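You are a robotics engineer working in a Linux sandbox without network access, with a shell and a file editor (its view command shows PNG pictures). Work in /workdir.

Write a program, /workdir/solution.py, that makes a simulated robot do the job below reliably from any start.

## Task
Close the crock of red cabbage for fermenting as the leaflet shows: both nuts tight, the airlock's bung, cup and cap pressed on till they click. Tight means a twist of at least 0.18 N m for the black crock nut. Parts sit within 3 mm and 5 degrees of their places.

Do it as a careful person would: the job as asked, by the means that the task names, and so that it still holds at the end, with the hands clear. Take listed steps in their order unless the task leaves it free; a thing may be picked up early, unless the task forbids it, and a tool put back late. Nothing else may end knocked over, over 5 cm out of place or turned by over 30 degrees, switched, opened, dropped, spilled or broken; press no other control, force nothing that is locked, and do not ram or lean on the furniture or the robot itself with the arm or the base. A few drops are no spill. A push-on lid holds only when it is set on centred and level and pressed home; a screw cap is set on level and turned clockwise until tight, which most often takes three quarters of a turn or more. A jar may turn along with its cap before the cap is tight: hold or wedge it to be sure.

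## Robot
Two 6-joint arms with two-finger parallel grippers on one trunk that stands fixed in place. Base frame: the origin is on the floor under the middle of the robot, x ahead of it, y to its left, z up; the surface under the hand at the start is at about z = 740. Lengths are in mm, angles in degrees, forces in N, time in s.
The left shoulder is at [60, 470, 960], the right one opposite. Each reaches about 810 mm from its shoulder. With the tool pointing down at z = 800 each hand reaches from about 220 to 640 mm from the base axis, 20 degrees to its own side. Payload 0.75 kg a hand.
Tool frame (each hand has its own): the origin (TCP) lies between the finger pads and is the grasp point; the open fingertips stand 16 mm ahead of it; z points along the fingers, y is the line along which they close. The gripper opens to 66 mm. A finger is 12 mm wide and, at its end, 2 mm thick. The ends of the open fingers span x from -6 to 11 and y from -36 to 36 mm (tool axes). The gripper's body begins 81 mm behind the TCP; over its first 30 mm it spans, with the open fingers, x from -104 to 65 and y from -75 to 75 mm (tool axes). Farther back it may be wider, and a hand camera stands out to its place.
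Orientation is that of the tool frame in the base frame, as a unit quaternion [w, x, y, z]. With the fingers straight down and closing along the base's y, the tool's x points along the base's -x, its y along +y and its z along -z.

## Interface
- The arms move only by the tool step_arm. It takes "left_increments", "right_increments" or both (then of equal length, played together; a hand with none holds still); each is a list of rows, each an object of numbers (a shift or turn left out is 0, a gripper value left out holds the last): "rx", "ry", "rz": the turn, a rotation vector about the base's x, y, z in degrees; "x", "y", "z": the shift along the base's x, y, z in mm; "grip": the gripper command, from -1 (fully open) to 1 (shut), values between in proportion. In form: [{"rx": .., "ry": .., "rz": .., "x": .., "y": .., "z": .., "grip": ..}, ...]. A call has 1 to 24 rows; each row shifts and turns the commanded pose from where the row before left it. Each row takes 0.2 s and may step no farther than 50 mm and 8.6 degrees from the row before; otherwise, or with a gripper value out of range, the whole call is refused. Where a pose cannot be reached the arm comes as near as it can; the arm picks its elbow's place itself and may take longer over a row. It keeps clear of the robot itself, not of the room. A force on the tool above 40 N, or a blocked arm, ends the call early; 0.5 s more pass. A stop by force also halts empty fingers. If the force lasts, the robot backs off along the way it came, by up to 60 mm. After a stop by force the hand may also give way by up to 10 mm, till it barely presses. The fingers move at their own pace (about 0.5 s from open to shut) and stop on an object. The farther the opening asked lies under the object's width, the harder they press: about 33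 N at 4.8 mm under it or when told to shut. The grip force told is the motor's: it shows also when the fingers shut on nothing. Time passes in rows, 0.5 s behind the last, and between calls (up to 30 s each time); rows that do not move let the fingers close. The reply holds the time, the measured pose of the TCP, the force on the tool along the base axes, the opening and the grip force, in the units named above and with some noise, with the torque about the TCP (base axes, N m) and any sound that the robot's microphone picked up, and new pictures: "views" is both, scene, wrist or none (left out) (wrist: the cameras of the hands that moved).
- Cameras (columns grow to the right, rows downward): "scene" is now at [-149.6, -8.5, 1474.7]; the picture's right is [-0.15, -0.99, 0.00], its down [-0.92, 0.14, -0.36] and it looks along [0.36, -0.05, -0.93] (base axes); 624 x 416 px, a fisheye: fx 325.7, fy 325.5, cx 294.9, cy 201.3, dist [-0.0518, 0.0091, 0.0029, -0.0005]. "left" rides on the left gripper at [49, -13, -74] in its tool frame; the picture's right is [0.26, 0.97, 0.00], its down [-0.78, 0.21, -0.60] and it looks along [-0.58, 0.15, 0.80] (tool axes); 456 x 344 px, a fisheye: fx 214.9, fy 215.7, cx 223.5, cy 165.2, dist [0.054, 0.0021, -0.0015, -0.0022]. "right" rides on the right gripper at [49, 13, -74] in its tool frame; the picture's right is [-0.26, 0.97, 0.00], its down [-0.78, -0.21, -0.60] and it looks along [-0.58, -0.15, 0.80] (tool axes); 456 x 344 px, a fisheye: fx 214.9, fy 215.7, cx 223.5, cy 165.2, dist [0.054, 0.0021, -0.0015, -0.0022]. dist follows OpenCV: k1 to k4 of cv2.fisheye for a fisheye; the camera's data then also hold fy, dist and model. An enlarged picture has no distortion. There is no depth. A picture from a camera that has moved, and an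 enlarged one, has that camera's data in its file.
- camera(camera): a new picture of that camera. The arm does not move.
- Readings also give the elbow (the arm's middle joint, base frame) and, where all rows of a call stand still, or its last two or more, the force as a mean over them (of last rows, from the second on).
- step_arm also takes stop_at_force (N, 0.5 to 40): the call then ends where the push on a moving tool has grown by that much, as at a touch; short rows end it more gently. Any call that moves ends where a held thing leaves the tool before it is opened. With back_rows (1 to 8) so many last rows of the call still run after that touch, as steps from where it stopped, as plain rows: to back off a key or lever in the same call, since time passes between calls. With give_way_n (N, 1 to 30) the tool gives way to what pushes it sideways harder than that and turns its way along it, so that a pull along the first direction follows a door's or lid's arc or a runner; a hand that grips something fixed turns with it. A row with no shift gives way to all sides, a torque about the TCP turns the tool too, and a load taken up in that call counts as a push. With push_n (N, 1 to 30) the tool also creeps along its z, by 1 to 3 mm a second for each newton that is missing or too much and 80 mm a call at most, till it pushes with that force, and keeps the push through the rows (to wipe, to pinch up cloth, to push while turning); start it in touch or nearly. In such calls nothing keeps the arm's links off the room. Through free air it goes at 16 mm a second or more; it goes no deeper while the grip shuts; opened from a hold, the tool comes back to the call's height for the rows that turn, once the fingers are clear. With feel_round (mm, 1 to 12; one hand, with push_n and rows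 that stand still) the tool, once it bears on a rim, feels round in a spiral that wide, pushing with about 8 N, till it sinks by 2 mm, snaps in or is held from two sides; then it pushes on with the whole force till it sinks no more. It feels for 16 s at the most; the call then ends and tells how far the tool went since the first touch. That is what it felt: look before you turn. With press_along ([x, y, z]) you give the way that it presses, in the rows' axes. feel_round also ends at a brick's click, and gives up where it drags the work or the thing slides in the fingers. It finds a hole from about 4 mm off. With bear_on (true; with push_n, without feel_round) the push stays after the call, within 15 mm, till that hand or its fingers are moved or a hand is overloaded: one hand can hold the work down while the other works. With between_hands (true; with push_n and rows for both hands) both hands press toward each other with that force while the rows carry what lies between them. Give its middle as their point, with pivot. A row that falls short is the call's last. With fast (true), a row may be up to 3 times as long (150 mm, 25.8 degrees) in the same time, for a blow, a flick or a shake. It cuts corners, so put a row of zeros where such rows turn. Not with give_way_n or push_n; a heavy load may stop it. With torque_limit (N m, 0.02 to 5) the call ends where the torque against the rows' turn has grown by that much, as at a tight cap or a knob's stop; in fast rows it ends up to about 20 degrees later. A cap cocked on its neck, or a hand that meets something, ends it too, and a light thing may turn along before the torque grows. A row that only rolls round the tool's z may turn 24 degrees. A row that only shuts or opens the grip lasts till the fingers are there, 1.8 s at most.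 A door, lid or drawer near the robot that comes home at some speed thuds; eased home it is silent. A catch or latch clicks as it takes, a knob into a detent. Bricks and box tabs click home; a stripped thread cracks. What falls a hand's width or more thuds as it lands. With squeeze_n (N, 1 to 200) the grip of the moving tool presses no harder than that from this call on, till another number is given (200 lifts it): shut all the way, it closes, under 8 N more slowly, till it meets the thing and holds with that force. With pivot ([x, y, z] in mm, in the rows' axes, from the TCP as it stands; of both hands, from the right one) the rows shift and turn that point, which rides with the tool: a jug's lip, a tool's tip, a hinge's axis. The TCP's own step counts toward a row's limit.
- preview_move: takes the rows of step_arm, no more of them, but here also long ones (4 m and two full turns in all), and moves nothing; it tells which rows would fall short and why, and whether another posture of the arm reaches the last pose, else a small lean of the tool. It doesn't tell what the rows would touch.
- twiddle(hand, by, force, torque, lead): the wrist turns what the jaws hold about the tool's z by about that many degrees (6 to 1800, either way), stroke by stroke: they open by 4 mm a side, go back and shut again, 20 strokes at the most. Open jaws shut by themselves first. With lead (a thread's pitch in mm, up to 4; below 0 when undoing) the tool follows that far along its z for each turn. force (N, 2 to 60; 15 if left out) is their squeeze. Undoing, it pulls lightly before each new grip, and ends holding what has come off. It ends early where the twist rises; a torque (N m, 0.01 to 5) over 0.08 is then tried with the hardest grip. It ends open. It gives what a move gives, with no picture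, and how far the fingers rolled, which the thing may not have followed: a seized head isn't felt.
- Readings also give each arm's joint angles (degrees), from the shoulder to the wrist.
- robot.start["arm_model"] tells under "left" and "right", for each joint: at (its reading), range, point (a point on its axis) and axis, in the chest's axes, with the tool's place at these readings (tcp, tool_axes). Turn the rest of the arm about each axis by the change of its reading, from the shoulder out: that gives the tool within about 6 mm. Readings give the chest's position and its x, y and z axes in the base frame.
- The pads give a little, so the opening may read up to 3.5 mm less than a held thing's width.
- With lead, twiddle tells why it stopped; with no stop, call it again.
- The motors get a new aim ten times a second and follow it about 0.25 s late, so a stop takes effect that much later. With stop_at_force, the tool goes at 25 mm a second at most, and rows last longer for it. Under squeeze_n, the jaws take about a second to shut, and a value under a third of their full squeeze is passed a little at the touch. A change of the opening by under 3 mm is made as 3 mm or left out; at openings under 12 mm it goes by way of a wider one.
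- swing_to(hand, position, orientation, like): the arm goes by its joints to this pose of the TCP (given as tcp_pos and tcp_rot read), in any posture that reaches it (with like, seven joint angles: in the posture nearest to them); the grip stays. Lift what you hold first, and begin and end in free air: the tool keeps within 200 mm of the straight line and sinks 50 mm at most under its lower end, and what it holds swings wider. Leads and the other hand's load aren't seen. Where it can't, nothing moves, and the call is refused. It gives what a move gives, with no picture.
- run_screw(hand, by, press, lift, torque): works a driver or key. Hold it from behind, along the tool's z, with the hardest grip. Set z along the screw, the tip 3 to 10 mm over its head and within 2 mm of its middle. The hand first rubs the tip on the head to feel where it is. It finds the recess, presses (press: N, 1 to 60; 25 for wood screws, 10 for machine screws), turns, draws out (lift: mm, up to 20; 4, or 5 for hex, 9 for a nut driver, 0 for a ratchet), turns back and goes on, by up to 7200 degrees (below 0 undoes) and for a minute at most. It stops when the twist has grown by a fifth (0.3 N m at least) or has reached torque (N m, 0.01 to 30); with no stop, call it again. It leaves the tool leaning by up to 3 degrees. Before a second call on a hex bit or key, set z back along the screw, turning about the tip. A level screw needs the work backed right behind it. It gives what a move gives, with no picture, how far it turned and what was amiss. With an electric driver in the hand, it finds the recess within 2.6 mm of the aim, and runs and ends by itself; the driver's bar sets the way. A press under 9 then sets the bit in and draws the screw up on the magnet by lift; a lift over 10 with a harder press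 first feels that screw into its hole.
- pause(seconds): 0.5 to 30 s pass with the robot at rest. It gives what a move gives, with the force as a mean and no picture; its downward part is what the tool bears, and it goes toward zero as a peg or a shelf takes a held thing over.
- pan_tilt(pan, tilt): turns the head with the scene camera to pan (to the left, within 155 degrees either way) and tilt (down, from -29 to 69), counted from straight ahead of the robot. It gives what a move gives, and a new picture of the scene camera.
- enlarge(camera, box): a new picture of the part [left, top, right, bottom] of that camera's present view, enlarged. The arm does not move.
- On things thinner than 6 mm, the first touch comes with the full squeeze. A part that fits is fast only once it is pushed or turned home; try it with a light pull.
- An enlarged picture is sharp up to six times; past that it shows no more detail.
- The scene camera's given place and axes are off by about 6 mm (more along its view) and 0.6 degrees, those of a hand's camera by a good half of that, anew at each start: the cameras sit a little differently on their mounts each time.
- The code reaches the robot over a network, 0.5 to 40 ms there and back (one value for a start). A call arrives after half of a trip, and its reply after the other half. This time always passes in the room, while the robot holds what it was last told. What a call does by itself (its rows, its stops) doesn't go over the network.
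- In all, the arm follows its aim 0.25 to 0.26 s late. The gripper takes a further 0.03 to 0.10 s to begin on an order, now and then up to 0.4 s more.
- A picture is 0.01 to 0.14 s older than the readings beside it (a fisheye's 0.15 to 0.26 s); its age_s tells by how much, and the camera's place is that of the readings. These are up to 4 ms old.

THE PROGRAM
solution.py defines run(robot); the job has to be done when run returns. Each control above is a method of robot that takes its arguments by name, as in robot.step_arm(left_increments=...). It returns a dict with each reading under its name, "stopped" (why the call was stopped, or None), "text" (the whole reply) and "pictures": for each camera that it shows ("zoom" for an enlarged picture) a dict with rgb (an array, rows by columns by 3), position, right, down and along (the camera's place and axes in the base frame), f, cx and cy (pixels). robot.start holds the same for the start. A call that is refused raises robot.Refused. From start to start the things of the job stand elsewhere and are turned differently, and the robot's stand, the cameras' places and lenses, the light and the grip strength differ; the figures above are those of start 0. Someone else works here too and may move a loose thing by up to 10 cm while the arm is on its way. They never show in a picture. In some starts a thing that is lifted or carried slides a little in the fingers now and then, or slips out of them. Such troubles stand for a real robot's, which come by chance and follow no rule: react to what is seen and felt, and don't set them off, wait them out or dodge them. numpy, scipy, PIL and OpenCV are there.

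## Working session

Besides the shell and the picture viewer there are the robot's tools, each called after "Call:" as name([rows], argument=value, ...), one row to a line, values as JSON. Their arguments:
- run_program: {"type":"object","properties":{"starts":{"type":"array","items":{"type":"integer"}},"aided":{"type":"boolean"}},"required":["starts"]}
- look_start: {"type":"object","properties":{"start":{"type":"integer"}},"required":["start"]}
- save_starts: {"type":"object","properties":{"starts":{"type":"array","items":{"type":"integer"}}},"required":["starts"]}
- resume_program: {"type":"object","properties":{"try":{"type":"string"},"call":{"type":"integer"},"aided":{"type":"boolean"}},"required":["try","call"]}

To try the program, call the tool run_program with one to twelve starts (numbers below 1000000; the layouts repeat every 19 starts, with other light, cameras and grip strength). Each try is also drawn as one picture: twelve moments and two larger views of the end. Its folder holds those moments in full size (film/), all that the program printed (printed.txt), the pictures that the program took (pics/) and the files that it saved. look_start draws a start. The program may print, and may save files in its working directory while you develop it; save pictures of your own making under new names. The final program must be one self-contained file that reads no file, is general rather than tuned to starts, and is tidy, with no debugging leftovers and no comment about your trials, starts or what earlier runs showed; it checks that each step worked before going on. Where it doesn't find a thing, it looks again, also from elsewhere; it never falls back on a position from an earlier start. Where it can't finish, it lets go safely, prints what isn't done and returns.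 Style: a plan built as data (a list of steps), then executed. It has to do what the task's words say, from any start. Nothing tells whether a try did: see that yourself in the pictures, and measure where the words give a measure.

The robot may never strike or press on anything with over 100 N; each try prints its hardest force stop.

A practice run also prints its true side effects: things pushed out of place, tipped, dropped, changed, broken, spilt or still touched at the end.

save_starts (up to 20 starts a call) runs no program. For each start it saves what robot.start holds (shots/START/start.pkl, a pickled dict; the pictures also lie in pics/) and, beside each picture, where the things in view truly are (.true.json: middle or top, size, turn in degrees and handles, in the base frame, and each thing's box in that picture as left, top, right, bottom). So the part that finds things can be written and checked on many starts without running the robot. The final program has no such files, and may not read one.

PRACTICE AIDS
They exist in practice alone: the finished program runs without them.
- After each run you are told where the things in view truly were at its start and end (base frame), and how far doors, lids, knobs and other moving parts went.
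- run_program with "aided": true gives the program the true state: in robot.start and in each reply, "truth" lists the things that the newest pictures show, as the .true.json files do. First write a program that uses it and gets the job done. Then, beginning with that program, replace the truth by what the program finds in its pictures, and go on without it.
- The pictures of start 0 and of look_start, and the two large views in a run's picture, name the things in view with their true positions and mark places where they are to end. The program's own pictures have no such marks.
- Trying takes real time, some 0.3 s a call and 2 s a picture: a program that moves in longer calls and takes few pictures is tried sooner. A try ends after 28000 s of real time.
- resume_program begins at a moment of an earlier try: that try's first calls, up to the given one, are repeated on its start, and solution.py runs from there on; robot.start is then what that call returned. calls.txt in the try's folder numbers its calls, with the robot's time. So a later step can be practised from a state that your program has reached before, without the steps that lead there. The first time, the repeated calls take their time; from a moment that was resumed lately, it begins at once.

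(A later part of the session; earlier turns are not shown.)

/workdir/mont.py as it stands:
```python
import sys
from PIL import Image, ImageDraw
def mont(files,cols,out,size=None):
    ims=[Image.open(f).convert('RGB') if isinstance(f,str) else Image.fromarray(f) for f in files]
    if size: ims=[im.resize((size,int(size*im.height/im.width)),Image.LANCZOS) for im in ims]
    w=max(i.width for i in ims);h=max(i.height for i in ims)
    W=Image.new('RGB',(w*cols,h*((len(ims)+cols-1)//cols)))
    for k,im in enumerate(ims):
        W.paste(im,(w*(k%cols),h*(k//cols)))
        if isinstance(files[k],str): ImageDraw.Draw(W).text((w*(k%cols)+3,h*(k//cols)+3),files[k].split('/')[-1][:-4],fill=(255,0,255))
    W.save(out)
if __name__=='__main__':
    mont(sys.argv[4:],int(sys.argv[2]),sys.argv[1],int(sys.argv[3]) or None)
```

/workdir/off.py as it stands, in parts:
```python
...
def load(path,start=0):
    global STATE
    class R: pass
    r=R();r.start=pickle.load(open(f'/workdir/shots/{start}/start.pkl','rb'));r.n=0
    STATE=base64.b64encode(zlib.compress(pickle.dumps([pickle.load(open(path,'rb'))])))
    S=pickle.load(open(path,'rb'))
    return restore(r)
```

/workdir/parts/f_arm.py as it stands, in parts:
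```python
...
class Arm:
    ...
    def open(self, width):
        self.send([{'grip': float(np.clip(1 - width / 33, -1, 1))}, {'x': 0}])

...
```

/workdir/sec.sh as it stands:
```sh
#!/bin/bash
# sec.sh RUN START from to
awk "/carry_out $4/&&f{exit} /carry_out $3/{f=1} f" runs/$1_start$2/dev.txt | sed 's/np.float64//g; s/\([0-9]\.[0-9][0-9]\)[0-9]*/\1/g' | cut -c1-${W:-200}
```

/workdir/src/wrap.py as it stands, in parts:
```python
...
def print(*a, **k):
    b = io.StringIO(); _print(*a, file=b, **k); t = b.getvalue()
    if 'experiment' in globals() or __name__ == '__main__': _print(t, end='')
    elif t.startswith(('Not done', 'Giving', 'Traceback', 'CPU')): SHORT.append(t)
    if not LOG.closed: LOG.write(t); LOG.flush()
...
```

View /workdir/tmp/m.png

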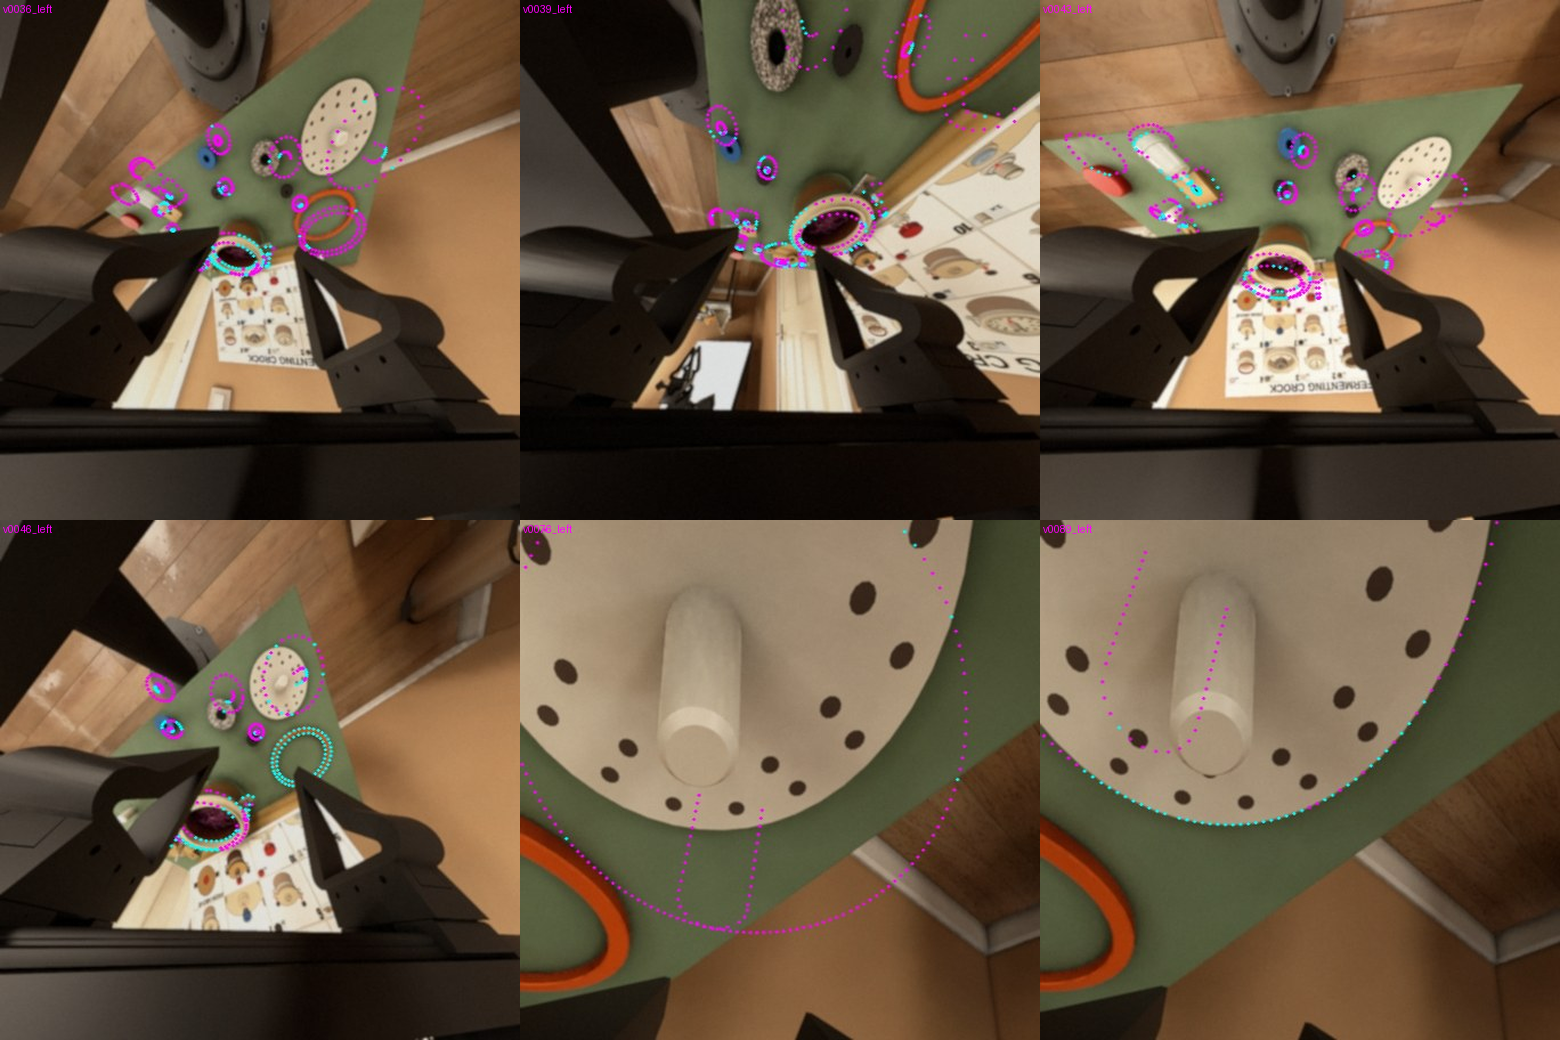

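```bash
cd /workdir && W=190 ./sec.sh 038 4 lid "left nut" | grep -v "^   v0... scene lea" | head -120; grep MOVED runs/038_start3/dev.txt; ./py - <<'EOF'
import pickle
s=pickle.load(open('shots/0/start.pkl','rb'))
print([(j['range']) for j in s['arm_model']['left']['joints']] if 'joints' in s['arm_model']['left'] else s['arm_model']['left'])
EOF
```

```text
>> 271 carry_out lid
>> 271 survey 
   v0276 scene cro:0.62(0.8,0.2) cro:0.51(1.4,0.0) pre:0.91(0.6,0.1) wei:0.57(0.4,0.2) gas:0.68(1.7,0.3)
   vs truth: crock [0, 8, 0] t0/0; press [0, 8, 0] t0/0; weight [2, 9, 0] t0/0; gasket [0, 8, 0] t0/0; lid [2, 7, 0] t0/0; float [2, 5, 0] t0/0; nut [0, 6, 0] t0/0; nut [0, 7, 0] t0/0; bung 
>> 276 pick right lid
   v0281 right lid:0.91(2.6,0.3)
   v0284 right lid:0.90(0.6,0.0)
   v0292 right lid:0.88(1.1,0.1)
gripped lid 43.9 32.6
   v0301 right lid:0.84(2.2,0.9)
   vs truth: lid [1, 6, 0] t0/0 @[590.0, -155.0, 788.0] [774.0, 803.0]
>> 301 set_down right
   MOVED bung [442.0, -217.0, 752.0] -> [451.0, -213.0, 756.0] between 305 and 306
   MOVED bung [451.0, -213.0, 756.0] -> [453.0, -209.0, 754.0] between 306 and 307
   v0316 right lid:0.77(11.3,15.5)
laid lid [ 557.67 -160.77  739.27    0.07   -0.7   120.54] [(0.76), (0.90)]
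   v0318 right lid:0.90(0.6,4.7)
>> 318 survey 
   v0323 scene cro:0.68(0.5,0.1) cro:0.52(0.3,0.0) pre:0.91(0.5,0.0) wei:0.59(0.2,0.1) gas:0.68(1.1,0.4)
   vs truth: crock [-1, 8, 0] t0/0; press [0, 8, 0] t0/0; weight [1, 8, 0] t0/0; gasket [0, 8, 0] t0/0; lid [1, 7, -1] t1/0; float [1, 5, 0] t0/0; nut [0, 6, 0] t0/0; nut [-1, 7, 0] t0/0; bu
>> 323 pick right lid
   v0328 right lid:0.89(1.9,0.7)
   v0331 right lid:0.82(0.4,0.2)
   v0340 right lid:0.66(0.2,0.2)
gripped lid 43.9 32.9
   v0346 right lid:0.60(1.6,0.3)
   vs truth: lid [1, 5, 0] t0/0 @[558.0, -167.0, 791.0] [776.0, 806.0]
>> 350 check right lid
offset [-8.49 -5.96 62.72 -0.02  0.84  0.26]
   v0351 scene lid:0.64(1.5,0.7) cro:0.56(1.7,0.1)
   v0352 right lid:0.34
   v0353 right cro:0.00
   vs truth: crock [-1, 7, 0] t0/0 @[564.0, 79.0, 806.0] [740.0, 873.0]; lid [-2, 6, 1] t1/1 @[557.0, 74.0, 924.0] [909.0, 940.0]
>> 355 check right lid
offset [-0.44 -1.44 39.01 -0.48  0.13 -0.05]
   v0356 scene lid:0.58(0.8,0.2) cro:0.55(1.3,0.1)
   v0357 right lid:0.38
   v0358 right cro:0.00
   vs truth: crock [-1, 7, 0] t0/0 @[564.0, 79.0, 806.0] [740.0, 873.0]; lid [-2, 7, 2] t1/1 @[565.0, 78.0, 900.0] [885.0, 916.0]
>> 365 check right lid
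offset [-0.31 -2.21 26.91 -0.6   0.27 -0.18]
   v0366 scene lid:0.41 cro:0.57(0.6,0.1)
   v0367 right lid:0.36
   v0368 right cro:0.00
   vs truth: crock [-1, 7, 0] t0/0 @[564.0, 79.0, 806.0] [740.0, 873.0]; lid [-2, 6, 2] t1/1 @[565.0, 78.0, 888.0] [873.0, 904.0]
>> 377 check right lid
offset [-0.01  2.79 25.85  0.99 -0.36  0.33]
   v0378 scene lid:0.39 cro:0.54(1.6,0.1)
   v0379 right lid:0.34
   v0380 right cro:0.00
   vs truth: crock [-1, 7, 0] t0/0 @[564.0, 79.0, 806.0] [740.0, 873.0]; lid [-2, 7, 2] t1/0 @[565.0, 82.0, 887.0] [873.0, 902.0]
>> 383 check right lid
offset [-5.42 -5.87 68.37 -0.09  0.21 -0.09]
   v0384 scene lid:0.69(4.2,0.8) cro:0.52(2.6,0.4)
   v0385 right lid:0.34
   v0386 right cro:0.00
   vs truth: crock [0, 7, 0] t0/0 @[563.0, 79.0, 806.0] [740.0, 873.0]; lid [-1, 6, 1] t0/1 @[559.0, 74.0, 930.0] [914.0, 947.0]
>> 388 check right lid
offset [ 0.7   2.59 50.6   0.92 -0.58  0.19]
   v0389 scene lid:0.48(2.0,0.3) cro:0.51(0.9,0.3)
   v0390 right lid:0.33
   v0391 right cro:0.00
   vs truth: crock [0, 7, 0] t0/0 @[563.0, 79.0, 806.0] [740.0, 873.0]; lid [-1, 6, 0] t1/0 @[565.0, 82.0, 913.0] [897.0, 928.0]
>> 400 check right lid
offset [ 0.2  -1.65 29.   -0.36  0.34 -0.25]
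   v0401 scene lid:0.46(2.3,0.2) cro:0.54(1.9,0.3)
   v0402 right lid:0.33
   v0403 right cro:0.00
   vs truth: crock [0, 7, 0] t0/0 @[563.0, 79.0, 806.0] [740.0, 873.0]; lid [-1, 6, 2] t1/1 @[564.0, 78.0, 890.0] [874.0, 907.0]
>> 428 check right lid
offset [ 0.64  2.01  0.01  0.5  -0.04 -8.28]
   v0429 scene lid:0.80(3.0,0.6) cro:0.38
   v0430 right lid:0.31
   v0431 right cro:0.51(2.6,8.4)
   vs truth: crock [-1, 6, 1] t0/0 @[563.0, 79.0, 806.0] [740.0, 873.0]; lid [-1, 7, 0] t0/0 @[563.0, 80.0, 863.0] [849.0, 877.0]
   MOVED crock [563.0, 79.0, 806.0] -> [558.0, 77.0, 806.0] between 431 and 432
   MOVED press [564.0, 76.0, 816.0] -> [559.0, 75.0, 816.0] between 431 and 432
   MOVED weight [563.0, 76.0, 812.0] -> [559.0, 75.0, 812.0] between 431 and 432
   MOVED gasket [562.0, 79.0, 844.0] -> [557.0, 78.0, 844.0] between 431 and 432
   [432 step_arm] stopped in row 6 (right hand): the force on the tool passed its limit at 40 N (the readings are from after the stop); the commanded pose is now the measured one
Trouble: the right arm was stopped: stopped in row 6 (right hand): the force on the tool passed its limit at 40 N (the readings are from after the stop); the commanded pose is now the measur
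>> 432 recover 
>> 435 survey 
   v0440 scene cro:0.57(1.8,1.2) cro:0.46(1.8,0.9) pre:0.91(0.8,0.0) wei:0.49(3.4,0.1) gas:0.67(2.1,0.2)
   vs truth: crock [-1, 9, 0] t0/0; press [0, 9, 0] t0/0; weight [1, 10, 0] t0/0; gasket [0, 9, 0] t0/0; lid [5, 3, 3] t42/40; float [0, 6, 0] t0/0; nut [-1, 7, 0] t0/0; nut [-2, 8, 0] t0/0;
>> 443 check right lid
offset [-3.99 -2.78 63.39  1.03 -0.55 -0.49]
   v0444 scene lid:0.60(2.3,1.8) cro:0.49(0.9,0.3)
   v0445 right lid:0.13
   v0446 right cro:0.00
   vs truth: crock [-1, 9, 0] t0/0 @[558.0, 77.0, 806.0] [740.0, 873.0]; lid [-4, 8, 3] t1/2 @[557.0, 75.0, 923.0] [904.0, 942.0]
>> 448 check right lid
offset [-0.03 -0.38 42.58 -0.09  0.02  0.04]
   v0449 scene lid:0.48(1.5,0.6) cro:0.48(0.9,0.3)
   v0450 right lid:0.13
   v0451 right cro:0.00
   vs truth: crock [-1, 9, 0] t0/0 @[558.0, 77.0, 806.0] [740.0, 873.0]; lid [-4, 8, 3] t0/1 @[561.0, 78.0, 902.0] [886.0, 917.0]
>> 456 check right lid
offset [-1.35 -0.35 29.99 -0.01  0.53  0.29]
   v0457 scene lid:0.33 cro:0.50(0.2,0.3)
   v0458 right lid:0.16
   v0459 right cro:0.00
   vs truth: crock [-1, 9, 0] t0/0 @[558.0, 77.0, 806.0] [740.0, 873.0]; lid [-4, 8, 3] t1/1 @[560.0, 78.0, 889.0] [874.0, 905.0]
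>> 475 check right lid
offset [ 1.63  1.89 26.52  0.5  -0.38  0.34]
   v0476 scene lid:0.11 cro:0.51(0.4,0.4)
   v0477 right lid:0.10
   v0478 right cro:0.00
   vs truth: crock [-1, 9, 0] t0/0 @[558.0, 77.0, 806.0] [740.0, 873.0]; lid [-3, 9, 3] t1/5 @[562.0, 79.0, 886.0] [861.0, 911.0]
>> 480 check right lid
offset [-2.89 -2.65 68.95 -3.81  2.79  0.32]
   v0481 scene lid:0.71(1.9,5.3) cro:0.51(0.5,0.3)
   v0482 right lid:0.12
   v0483 right cro:0.00
   vs truth: crock [-1, 9, 0] t0/0 @[558.0, 77.0, 806.0] [740.0, 873.0]; lid [-3, 9, 2] t5/5 @[558.0, 76.0, 929.0] [904.0, 954.0]
>> 484 check right lid
offset [-1.06  1.14 50.81  0.2  -0.19  0.27]
   v0485 scene lid:0.67(0.7,0.1) cro:0.49(0.6,0.2)
   v0486 right lid:0.42(2.1,0.7)
   v0487 right cro:0.00
   MOVED leaflet [677.0, 80.0, 943.0] -> [681.0, 82.0, 943.0] between 307 and 308
{'at': [53.69, 25.47, 0.0, 68.82, 0.11, 86.53, 53.51], 'range': [[-175.0, 175.0], [-104.0, 70.0], [0.0, 0.0], [2.0, 178.0], [-175.0, 175.0], [-105.0, 126.0], [-175.0, 175.0]], 'point': [[60.0, 470.0, -48.1], [60.0, 470.0, 0.0], [60.0, 470.0, 0.0], [168.2, 322.7, 245.3], [286.3, 162.0, 230.3], [345.4, 81.7, 222.9], [344.4, 82.8, 118.1]], 'axis': [[0.0, 0.0, -1.0], [0.8058, 0.5922, 0.0], [0.0, 0.0, 0.0], [0.8058, 0.5922, 0.0], [-0.5906, 0.8035, 0.0746], [0.8057, 0.5923, -0.0019], [0.0099, -0.0102, 0.9999]], 'slides': [False, False, False, False, False, False, False], 'tcp': [343.5, 83.7, 23.1], 'tool_axes': [[-1.0, 0.0021, 0.0091], [0.0021, 0.9999, 0.0102], [-0.0091, 0.0102, -0.9999]]}
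```

```bash
cd /workdir && W=170 ./sec.sh 038 4 bung cup | grep -v "^   v0... scene lea\|^   v1... scene lea\|press 1" | head -90; for s in 0 1 2 3 4 6 7 9; do [ -d runs/038_start$s ] && awk '/carry_out/{exit} 1' runs/038_start$s/dev.txt | grep -E "v00.. (left|right)" | head -8 | awk 'NR==1||NR==5' | cut -c1-200; done
```

```text
>> 1401 carry_out bung
>> 1401 survey 
   v1407 scene cro:0.64(1.5,0.1) cro:0.43(0.5,0.1) pre:0.00 wei:0.00 gas:0.75(0.4,0.1) lid:0.78(0.7,0.1) rig:0.78(1.2,0.2) lef:0.82(0.4,0.1)
   vs truth: crock [-2, 10, 0] t0/0; press [-1, 9, 0] t0/0; weight [1, 10, 0] t0/0; gasket [-2, 9, 0] t0/0; lid [-1, 9, 0] t0/0; float [0, 7, 0] t0/0; nut [0, 9, 0] t0/0;
>> 1407 pick right bung
   v1412 right bun:0.19
   vs truth: bung [2, 13, -2] t0/64 @[453.0, -209.0, 754.0] [727.0, 781.0]
Trouble: the bung is not where it was
>> 1412 recover 
>> 1415 survey 
   v1420 scene cro:0.68(0.8,0.0) cro:0.44(0.5,0.1) pre:0.00 wei:0.00 gas:0.74(1.0,0.1) lid:0.76(0.4,0.0) rig:0.76(1.4,0.1) lef:0.81(0.5,0.1)
   vs truth: crock [-2, 10, 0] t0/0; press [-1, 10, 0] t0/0; weight [0, 10, 0] t0/0; gasket [-2, 10, 0] t0/0; lid [-2, 10, 0] t0/0; float [0, 7, 0] t0/0; nut [0, 9, 0] t0
>> 1420 pick right bung
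   v1425 right bun:0.21
   vs truth: bung [2, 13, -2] t0/64 @[453.0, -209.0, 754.0] [727.0, 781.0]
Trouble: the bung is not where it was
>> 1425 recover 
>> 1428 survey 
   v1433 scene cro:0.69(0.7,0.0) cro:0.44(0.6,0.1) pre:0.00 wei:0.00 gas:0.75(0.4,0.1) lid:0.76(0.4,0.0) rig:0.77(1.4,0.1) lef:0.81(0.5,0.1)
   vs truth: crock [-2, 10, 0] t0/0; press [-1, 10, 0] t0/0; weight [0, 10, 0] t0/0; gasket [-2, 10, 0] t0/0; lid [-2, 10, -1] t0/0; float [0, 7, 0] t0/0; nut [0, 10, 0] 
>> 1433 pick right bung
   v1438 right bun:0.18
   vs truth: bung [2, 13, -2] t0/64 @[453.0, -209.0, 754.0] [727.0, 781.0]
Trouble: the bung is not where it was
>> 1438 recover 
>> 1441 survey 
   v1446 scene cro:0.70(0.7,0.0) cro:0.44(0.6,0.1) pre:0.00 wei:0.00 gas:0.76(0.6,0.1) lid:0.76(0.3,0.0) rig:0.77(1.4,0.1) lef:0.82(0.6,0.1)
   vs truth: crock [-2, 10, 0] t0/0; press [-1, 10, 0] t0/0; weight [0, 10, 0] t0/0; gasket [-2, 10, 0] t0/0; lid [-2, 10, -1] t0/0; float [0, 7, 0] t0/0; nut [0, 10, 0] 
>> 1446 pick right bung
   v1451 right bun:0.20
   v1454 right bun:0.18
   v1462 right bun:0.16
gripped bung 27.0 32.9
   vs truth: bung [4, 10, -2] t1/63 @[448.0, -208.0, 796.0] [769.0, 823.0]
>> 1466 set_down right
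   v1481 right bun:0.24
laid bung [383.38  23.23 739.41   0.91  -0.48  -0.09] [(0.23), (0.22)]
   v1483 right bun:0.22
>> 1483 survey 
   v1488 scene cro:0.71(0.6,0.0) cro:0.44(0.6,0.1) pre:0.00 wei:0.00 gas:0.76(0.6,0.1) lid:0.76(0.3,0.0) rig:0.76(1.5,0.1) lef:0.81(0.6,0.1)
   vs truth: crock [-2, 10, 0] t0/0; press [-2, 10, 0] t0/0; weight [0, 10, 0] t0/0; gasket [-2, 10, 0] t0/0; lid [-2, 10, -1] t0/0; float [0, 7, 0] t0/0; nut [0, 10, 0] 
>> 1488 pick left bung
   v1493 left bun:0.16
   v1496 left bun:0.15
   v1502 left bun:0.15
gripped bung 12.6 33.1
   vs truth: bung [-2, 21, -2] t2/70 @[386.0, 2.0, 755.0] [728.0, 782.0]
Trouble: the bung is not between the fingers
>> 1503 recover 
>> 1506 survey 
   v1511 scene bun:0.01
   v1513 scene cro:0.71(0.6,0.0) cro:0.44(0.6,0.1) pre:0.00 wei:0.00 gas:0.76(0.4,0.1) lid:0.76(0.3,0.0) rig:0.76(1.6,0.1) lef:0.81(0.3,0.1)
   vs truth: crock [-2, 10, 0] t0/0; press [-2, 10, 0] t0/0; weight [0, 10, 0] t0/0; gasket [-2, 10, 0] t0/0; lid [-2, 10, -1] t0/0; float [0, 7, 0] t0/0; nut [-1, 10, 0]
>> 1513 pick left bung
   v1518 left bun:0.83(1.0,0.3)
   v1521 left bun:0.84(0.1,0.3)
   v1529 left bun:0.81(0.3,0.2)
gripped bung 26.3 29.8
   vs truth: bung [-2, 8, 0] t64/64 @[382.0, 4.0, 791.0] [764.0, 818.0]
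>> 1542 check left bung
offset [ 0.47  0.03 51.55  0.55  0.09 -0.26]
   v1543 scene cro:0.71(0.3,0.1) lid:0.82(0.9,0.1)
   v1544 left cro:0.74(3.9,0.5)
   v1545 left lid:0.75(0.3,0.1)
   vs truth: lid [-2, 10, -1] t0/0 @[560.0, 76.0, 863.0] [849.0, 877.0]; bung [-1, 11, -2] t1/0 @[560.0, 75.0, 929.0] [917.0, 941.0]
>> 1546 check left bung
offset [-0.15  1.37 29.79  0.04 -0.18  0.07]
   v1547 scene cro:0.78(0.8,0.1) lid:0.87(0.2,0.1)
   v1548 left cro:0.74(0.5,0.2)
   v1549 left lid:0.72(0.3,0.1)
   vs truth: lid [-2, 10, -1] t0/0 @[560.0, 76.0, 863.0] [849.0, 877.0]; bung [-2, 10, -2] t0/0 @[560.0, 77.0, 907.0] [895.0, 919.0]
>> 1553 check left bung
offset [-0.62  0.18 19.02 -0.85 -0.81 -0.02]
   v1554 scene bun:0.00 cro:0.76(0.2,0.1) lid:0.87(0.5,0.1)
   v1555 left bun:0.82(1.3,1.2)
   v1556 left cro:0.73(0.3,0.2)
   v1557 left lid:0.81(0.2,0.1)
   vs truth: lid [-2, 10, -1] t0/0 @[560.0, 76.0, 863.0] [849.0, 877.0]; bung [-1, 10, -1] t1/0 @[558.0, 76.0, 896.0] [884.0, 908.0]
>> 1568 check left bung
offset [ 0.31  0.39  7.74 -0.92 -1.56  0.05]
   v1569 scene bun:0.00 cro:0.77(0.6,0.1) lid:0.84(0.8,0.1)
   v1570 left bun:0.85(0.2,0.2)
   v1571 left cro:0.76(0.3,0.2)
   v1572 left lid:0.79(0.2,0.1)
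   vs truth: lid [-2, 10, -1] t0/0 @[560.0, 76.0, 863.0] [849.0, 877.0]; bung [-1, 10, -2] t1/1 @[559.0, 76.0, 885.0] [872.0, 897.0]
   [1584 step_arm] heard: snap
   v1589 left bun:0.90(1.3,3.2)
laid bung [  0.49   0.63  16.98  -4.35  -1.92 -80.35] [(0.89), (0.87)]
>> 1591 tamp left bung
   v1591 left bun:0.88(0.5,1.2)
   v0034 left cro:0.70(13.1,2.4) lid:0.43(3.4,1.0) gas:0.86(7.6,0.6) pre:0.87(1.7,0.1) hol:0.80(1.1,0.1) cup:0.37 wei:0.85(1.5,0.1) cap:0.00 flo:0.47(1.0,0.3) bun:0.78(0.7,0.1) lef:0.82(0.9,0.2) rig:0
   v0055 right cro:0.73(16.8,2.0) lid:0.75(6.6,0.9) gas:0.00 pre:0.78(2.2,0.3) hol:0.86(0.7,0.1) cup:0.80(0.5,0.1) wei:0.86(0.3,0.0) cap:0.82(0.4,0.0) flo:0.72(0.3,0.1) bun:0.61(1.3,0.1) lef:0.83(0.8,
   v0033 left cro:0.67(13.1,1.0) lid:0.49(2.0,0.4) gas:0.89(3.0,0.5) pre:0.86(3.7,0.6) hol:0.68(4.1,0.5) cup:0.54(1.0,0.2) wei:0.75(0.9,0.1) cap:0.00 flo:0.50(1.3,0.1) bun:0.00 lef:0.66(0.7,0.1) rig:0
   v0054 right cro:0.65(8.0,1.9) lid:0.71(4.0,0.6) gas:0.00 pre:0.00 hol:0.72(1.4,0.2) cup:0.71(1.1,0.1) wei:0.84(1.9,0.3) cap:0.78(0.6,0.1) flo:0.65(0.5,0.1) bun:0.71(0.4,0.0) lef:0.78(0.7,0.1) rig:0
   v0031 left cro:0.49(15.8,5.2) lid:0.23 gas:0.91(11.9,1.8) pre:0.89(4.7,1.0) hol:0.80(2.7,0.2) cup:0.51(1.1,0.1) wei:0.74(1.0,0.2) cap:0.52(0.2,0.0) flo:0.48(0.6,0.1) bun:0.60(1.0,0.1) lef:0.71(0.6,
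   v0051 right cro:0.55(14.6,7.1) lid:0.07 gas:0.00 pre:0.19 hol:0.07 cup:0.10 wei:0.09 cap:0.00 flo:0.14 bun:0.13 lef:0.06 rig:0.01
   v0035 left cro:0.44(18.1,4.8) lid:0.21 gas:0.87(17.3,2.1) pre:0.85(3.6,0.8) hol:0.00 cup:0.29 wei:0.74(2.3,0.1) cap:0.38 flo:0.49(3.3,0.3) bun:0.00 lef:0.60(1.1,0.1) rig:0.55(1.3,0.1)
   v0056 right cro:0.61(6.5,4.1) lid:0.70(2.6,0.9) gas:0.62(0.7,0.1) pre:0.00 hol:0.00 cup:0.70(2.1,0.3) wei:0.69(1.7,0.2) cap:0.73(3.4,0.3) flo:0.52(0.3,0.0) bun:0.53(1.6,0.1) lef:0.65(1.0,0.1) rig:0
   v0034 left cro:0.29 lid:0.00 gas:0.91(26.5,3.6) pre:0.88(4.8,1.0) hol:0.00 cup:0.00 wei:0.87(1.3,0.1) cap:0.00 flo:0.00 bun:0.80(5.0,0.8) lef:0.84(0.5,0.1) rig:0.84(1.8,0.2)
   v0054 right cro:0.65(19.2,2.3) lid:0.78(22.4,4.7) gas:0.59(0.9,0.2) pre:0.00 hol:0.00 cup:0.73(1.7,0.3) wei:0.80(1.0,0.2) cap:0.55(1.0,0.1) flo:0.66(0.5,0.2) bun:0.60(1.4,0.1) lef:0.77(0.9,0.1) rig
   v0034 left cro:0.54(7.0,5.0) lid:0.00 gas:0.89(5.3,1.2) pre:0.89(4.6,1.2) hol:0.00 cup:0.34 wei:0.75(2.2,0.4) cap:0.78(1.8,0.1) flo:0.57(1.0,0.1) bun:0.53(1.4,0.1) lef:0.30 rig:0.71(0.6,0.2)
   v0055 right cro:0.78(15.4,1.9) lid:0.76(6.9,0.9) gas:0.50(0.6,0.1) pre:0.00 hol:0.00 cup:0.77(2.0,0.2) wei:0.84(0.8,0.1) cap:0.65(2.1,0.1) flo:0.68(0.4,0.1) bun:0.54(1.6,0.1) lef:0.79(1.9,0.1) rig:
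   v0034 left cro:0.75(11.0,2.8) lid:0.39 gas:0.86(8.9,0.9) pre:0.84(4.4,0.5) hol:0.78(0.8,0.1) cup:0.67(0.8,0.1) wei:0.83(0.3,0.2) cap:0.00 flo:0.16 bun:0.71(1.0,0.1) lef:0.69(1.7,0.2) rig:0.81(0.3,0
   v0054 right cro:0.66(24.9,3.5) lid:0.72(5.9,0.8) gas:0.00 pre:0.78(4.4,0.5) hol:0.75(1.0,0.1) cup:0.58(1.7,0.1) wei:0.78(0.6,0.1) cap:0.82(0.6,0.0) flo:0.72(0.5,0.1) bun:0.65(1.3,0.1) lef:0.66(0.5,
```

```bash
cd /workdir && grep -B8 -A8 "MOVED leaflet" runs/038_start3/dev.txt | cut -c1-170; cd runs/038_start4; python3 ../../mont.py /workdir/tmp/m.png 4 400 v0051_right.jpg v0366_scene.jpg v0367_right.jpg v0429_scene.jpg v0430_right.jpg v0431_right.jpg v0316_right.jpg v1412_right.jpg
```

```text
   vs truth: crock [5, 3, 1] t0/0; press [5, 3, 1] t0/0; weight [5, 3, 1] t1/0; gasket [5, 3, 1] t0/0; lid [6, 2, 0] t0/0; float [6, 1, 0] t0/0; nut [4, 2, 0] t0/0; nut [
>> 278 pick right lid
   v0285 right lid:0.87(3.6,0.4)
   v0288 right lid:0.81(0.9,0.2)
   v0296 right lid:0.58(0.2,0.1)
gripped lid 45.2 32.1
   v0306 right lid:0.30
   vs truth: lid [5, 4, 0] t0/0 @[513.0, -156.0, 794.0] [780.0, 809.0]
   MOVED leaflet [677.0, 80.0, 943.0] -> [681.0, 82.0, 943.0] between 307 and 308
>> 309 check right lid
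offset [-1.66 -0.43 63.63 -0.24  0.4   0.05]
   v0310 scene lid:0.49(1.3,1.4) cro:0.53(1.1,0.1)
   v0311 right lid:0.45(1.2,0.7)
   v0312 right cro:0.00
   vs truth: crock [5, 3, 1] t0/0 @[475.0, 70.0, 806.0] [740.0, 873.0]; lid [5, 4, 1] t1/0 @[474.0, 69.0, 926.0] [911.0, 941.0]
>> 313 check right lid
offset [ 0.08  0.   39.04 -0.4   0.17  0.59]Traceback (most recent call last):
  File "/workdir/runs/038_start4/../../mont.py", line 13, in <module>
    mont(sys.argv[4:],int(sys.argv[2]),sys.argv[1],int(sys.argv[3]) or None)
    ~~~~^^^^^^^^^^^^^^^^^^^^^^^^^^^^^^^^^^^^^^^^^^^^^^^^^^^^^^^^^^^^^^^^^^^^
  File "/workdir/runs/038_start4/../../mont.py", line 4, in mont
    ims=[Image.open(f).convert('RGB') if isinstance(f,str) else Image.fromarray(f) for f in files]
         ~~~~~~~~~~^^^
    fp = builtins.open(filename, "rb")
FileNotFoundError: [Errno 2] No such file or directory: 'v0051_right.jpg'
```

View /workdir/tmp/m.png

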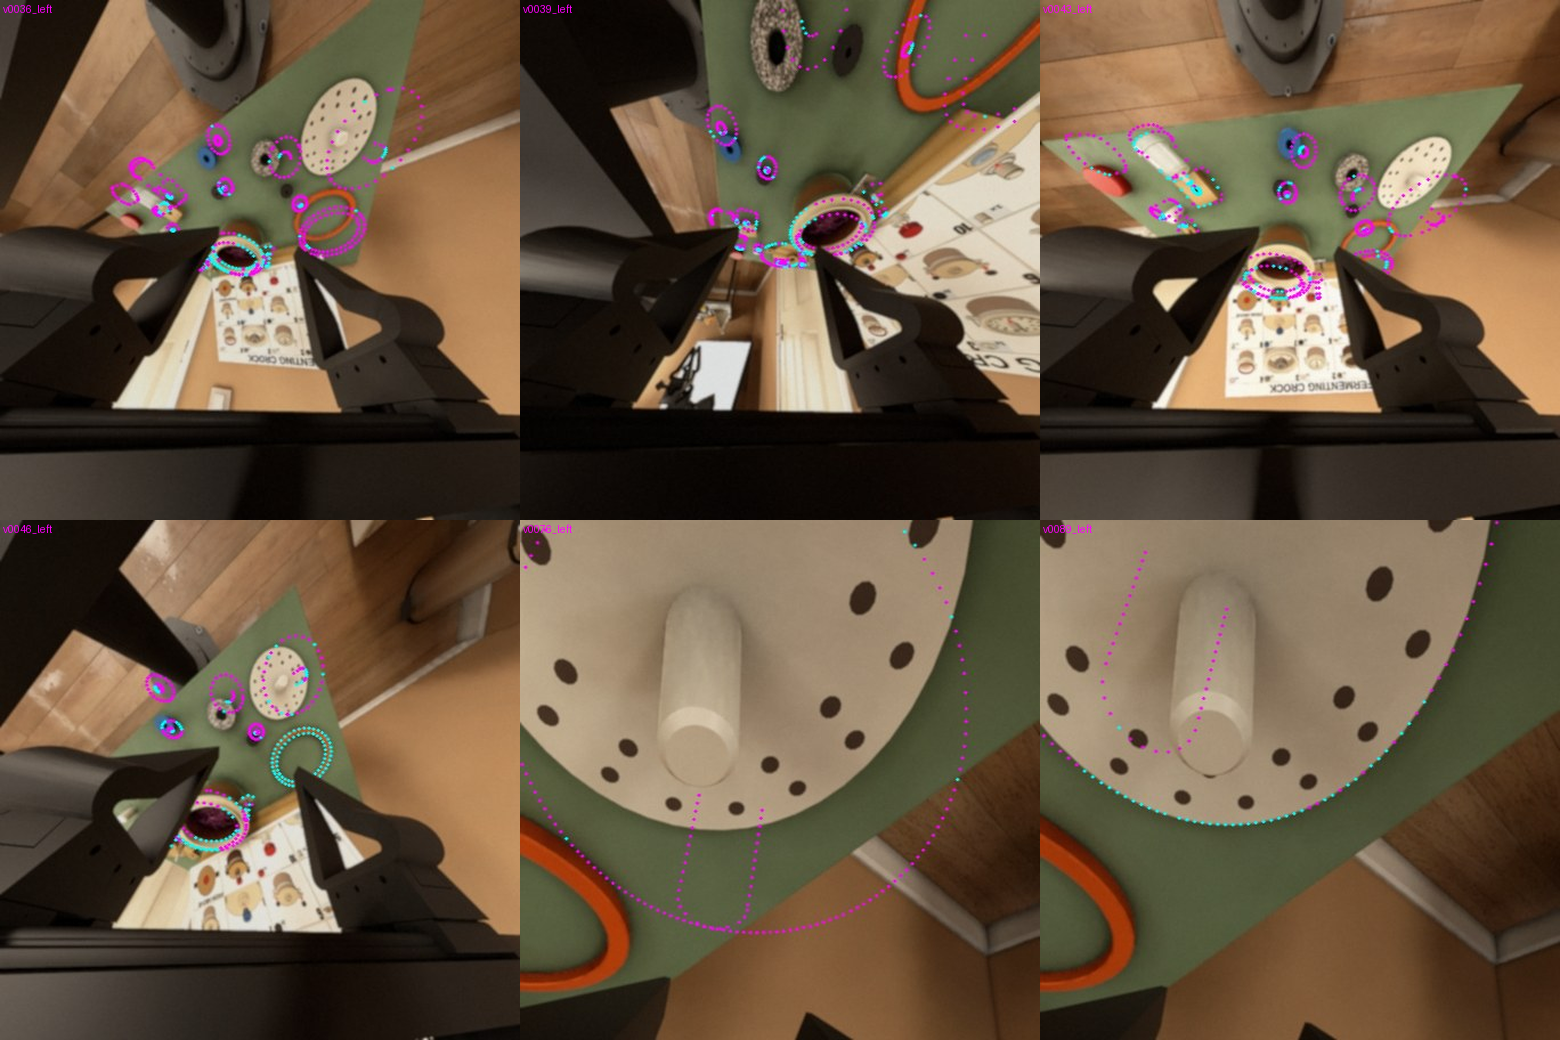

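```bash
cd /workdir/runs/038_start4; python3 ../../mont.py /workdir/tmp/m.png 4 400 ../038_start3/v0051_right.jpg v0366_scene.jpg v0367_right.jpg v0429_scene.jpg v0430_right.jpg v0431_right.jpg v0316_right.jpg v1412_right.jpg; cd ../..; grep -E "v00.. right" runs/038_start3/dev.txt | cut -c1-200 | head -4; cat lg.py | head -20
```

```text
   v0051 right cro:0.55(14.6,7.1) lid:0.07 gas:0.00 pre:0.19 hol:0.07 cup:0.10 wei:0.09 cap:0.00 flo:0.14 bun:0.13 lef:0.06 rig:0.01
   v0054 right cro:0.41 lid:0.01 gas:0.63(12.2,1.1) pre:0.22 hol:0.06 cup:0.00 wei:0.75(22.2,5.1) cap:0.00 flo:0.13 bun:0.45(6.9,1.6) lef:0.74(7.9,1.5) rig:0.62(1.7,0.6)
   v0058 right cro:0.48(14.3,1.7) lid:0.29 gas:0.00 pre:0.74(11.7,2.1) hol:0.64(1.9,0.2) cup:0.62(1.2,0.3) wei:0.81(0.2,0.0) cap:0.76(0.7,0.1) flo:0.59(0.5,0.1) bun:0.65(1.0,0.1) lef:0.86(0.5,0.1) rig
   v0061 right cro:0.71(1.7,0.4) lid:0.77(3.7,0.7) gas:0.00 pre:0.00 hol:0.69(0.6,0.0) cup:0.59(1.1,0.1) wei:0.00 cap:0.82(0.4,0.0) flo:0.78(0.4,0.0) bun:0.49(1.4,0.1) lef:0.80(0.3,0.1) rig:0.86(0.9,0
import pickle,sys,numpy as np
np.set_printoptions(precision=1,suppress=True,linewidth=220,sign=' ')
d,side,a,b=sys.argv[1],sys.argv[2],int(sys.argv[3]),int(sys.argv[4])
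L=pickle.load(open(f'runs/{d}/log.pkl','rb'))
for n,name,k,r in L:
    if a<=n<=b and side+'_tcp_pos' in r and name not in('enlarge',):
        rows=k.get(side+'_increments') or []
        inc=np.sum([[x.get(c,0) for c in('x','y','z','rx','ry','rz')] for x in rows] or [[0]*6],0)
        q=np.delete(r[side+'_joint angles'],2)
        print(n,name[:4],len(rows),'inc',inc,'p',np.array(r[side+'_tcp_pos']),'q',q,'F',np.array(r[side+'_force']),'w',r[side+'_gripper_width'],*([np.round(r[side+'_ft_torque'],2).tolist()] if len(sys.argv)>5 else []))
```

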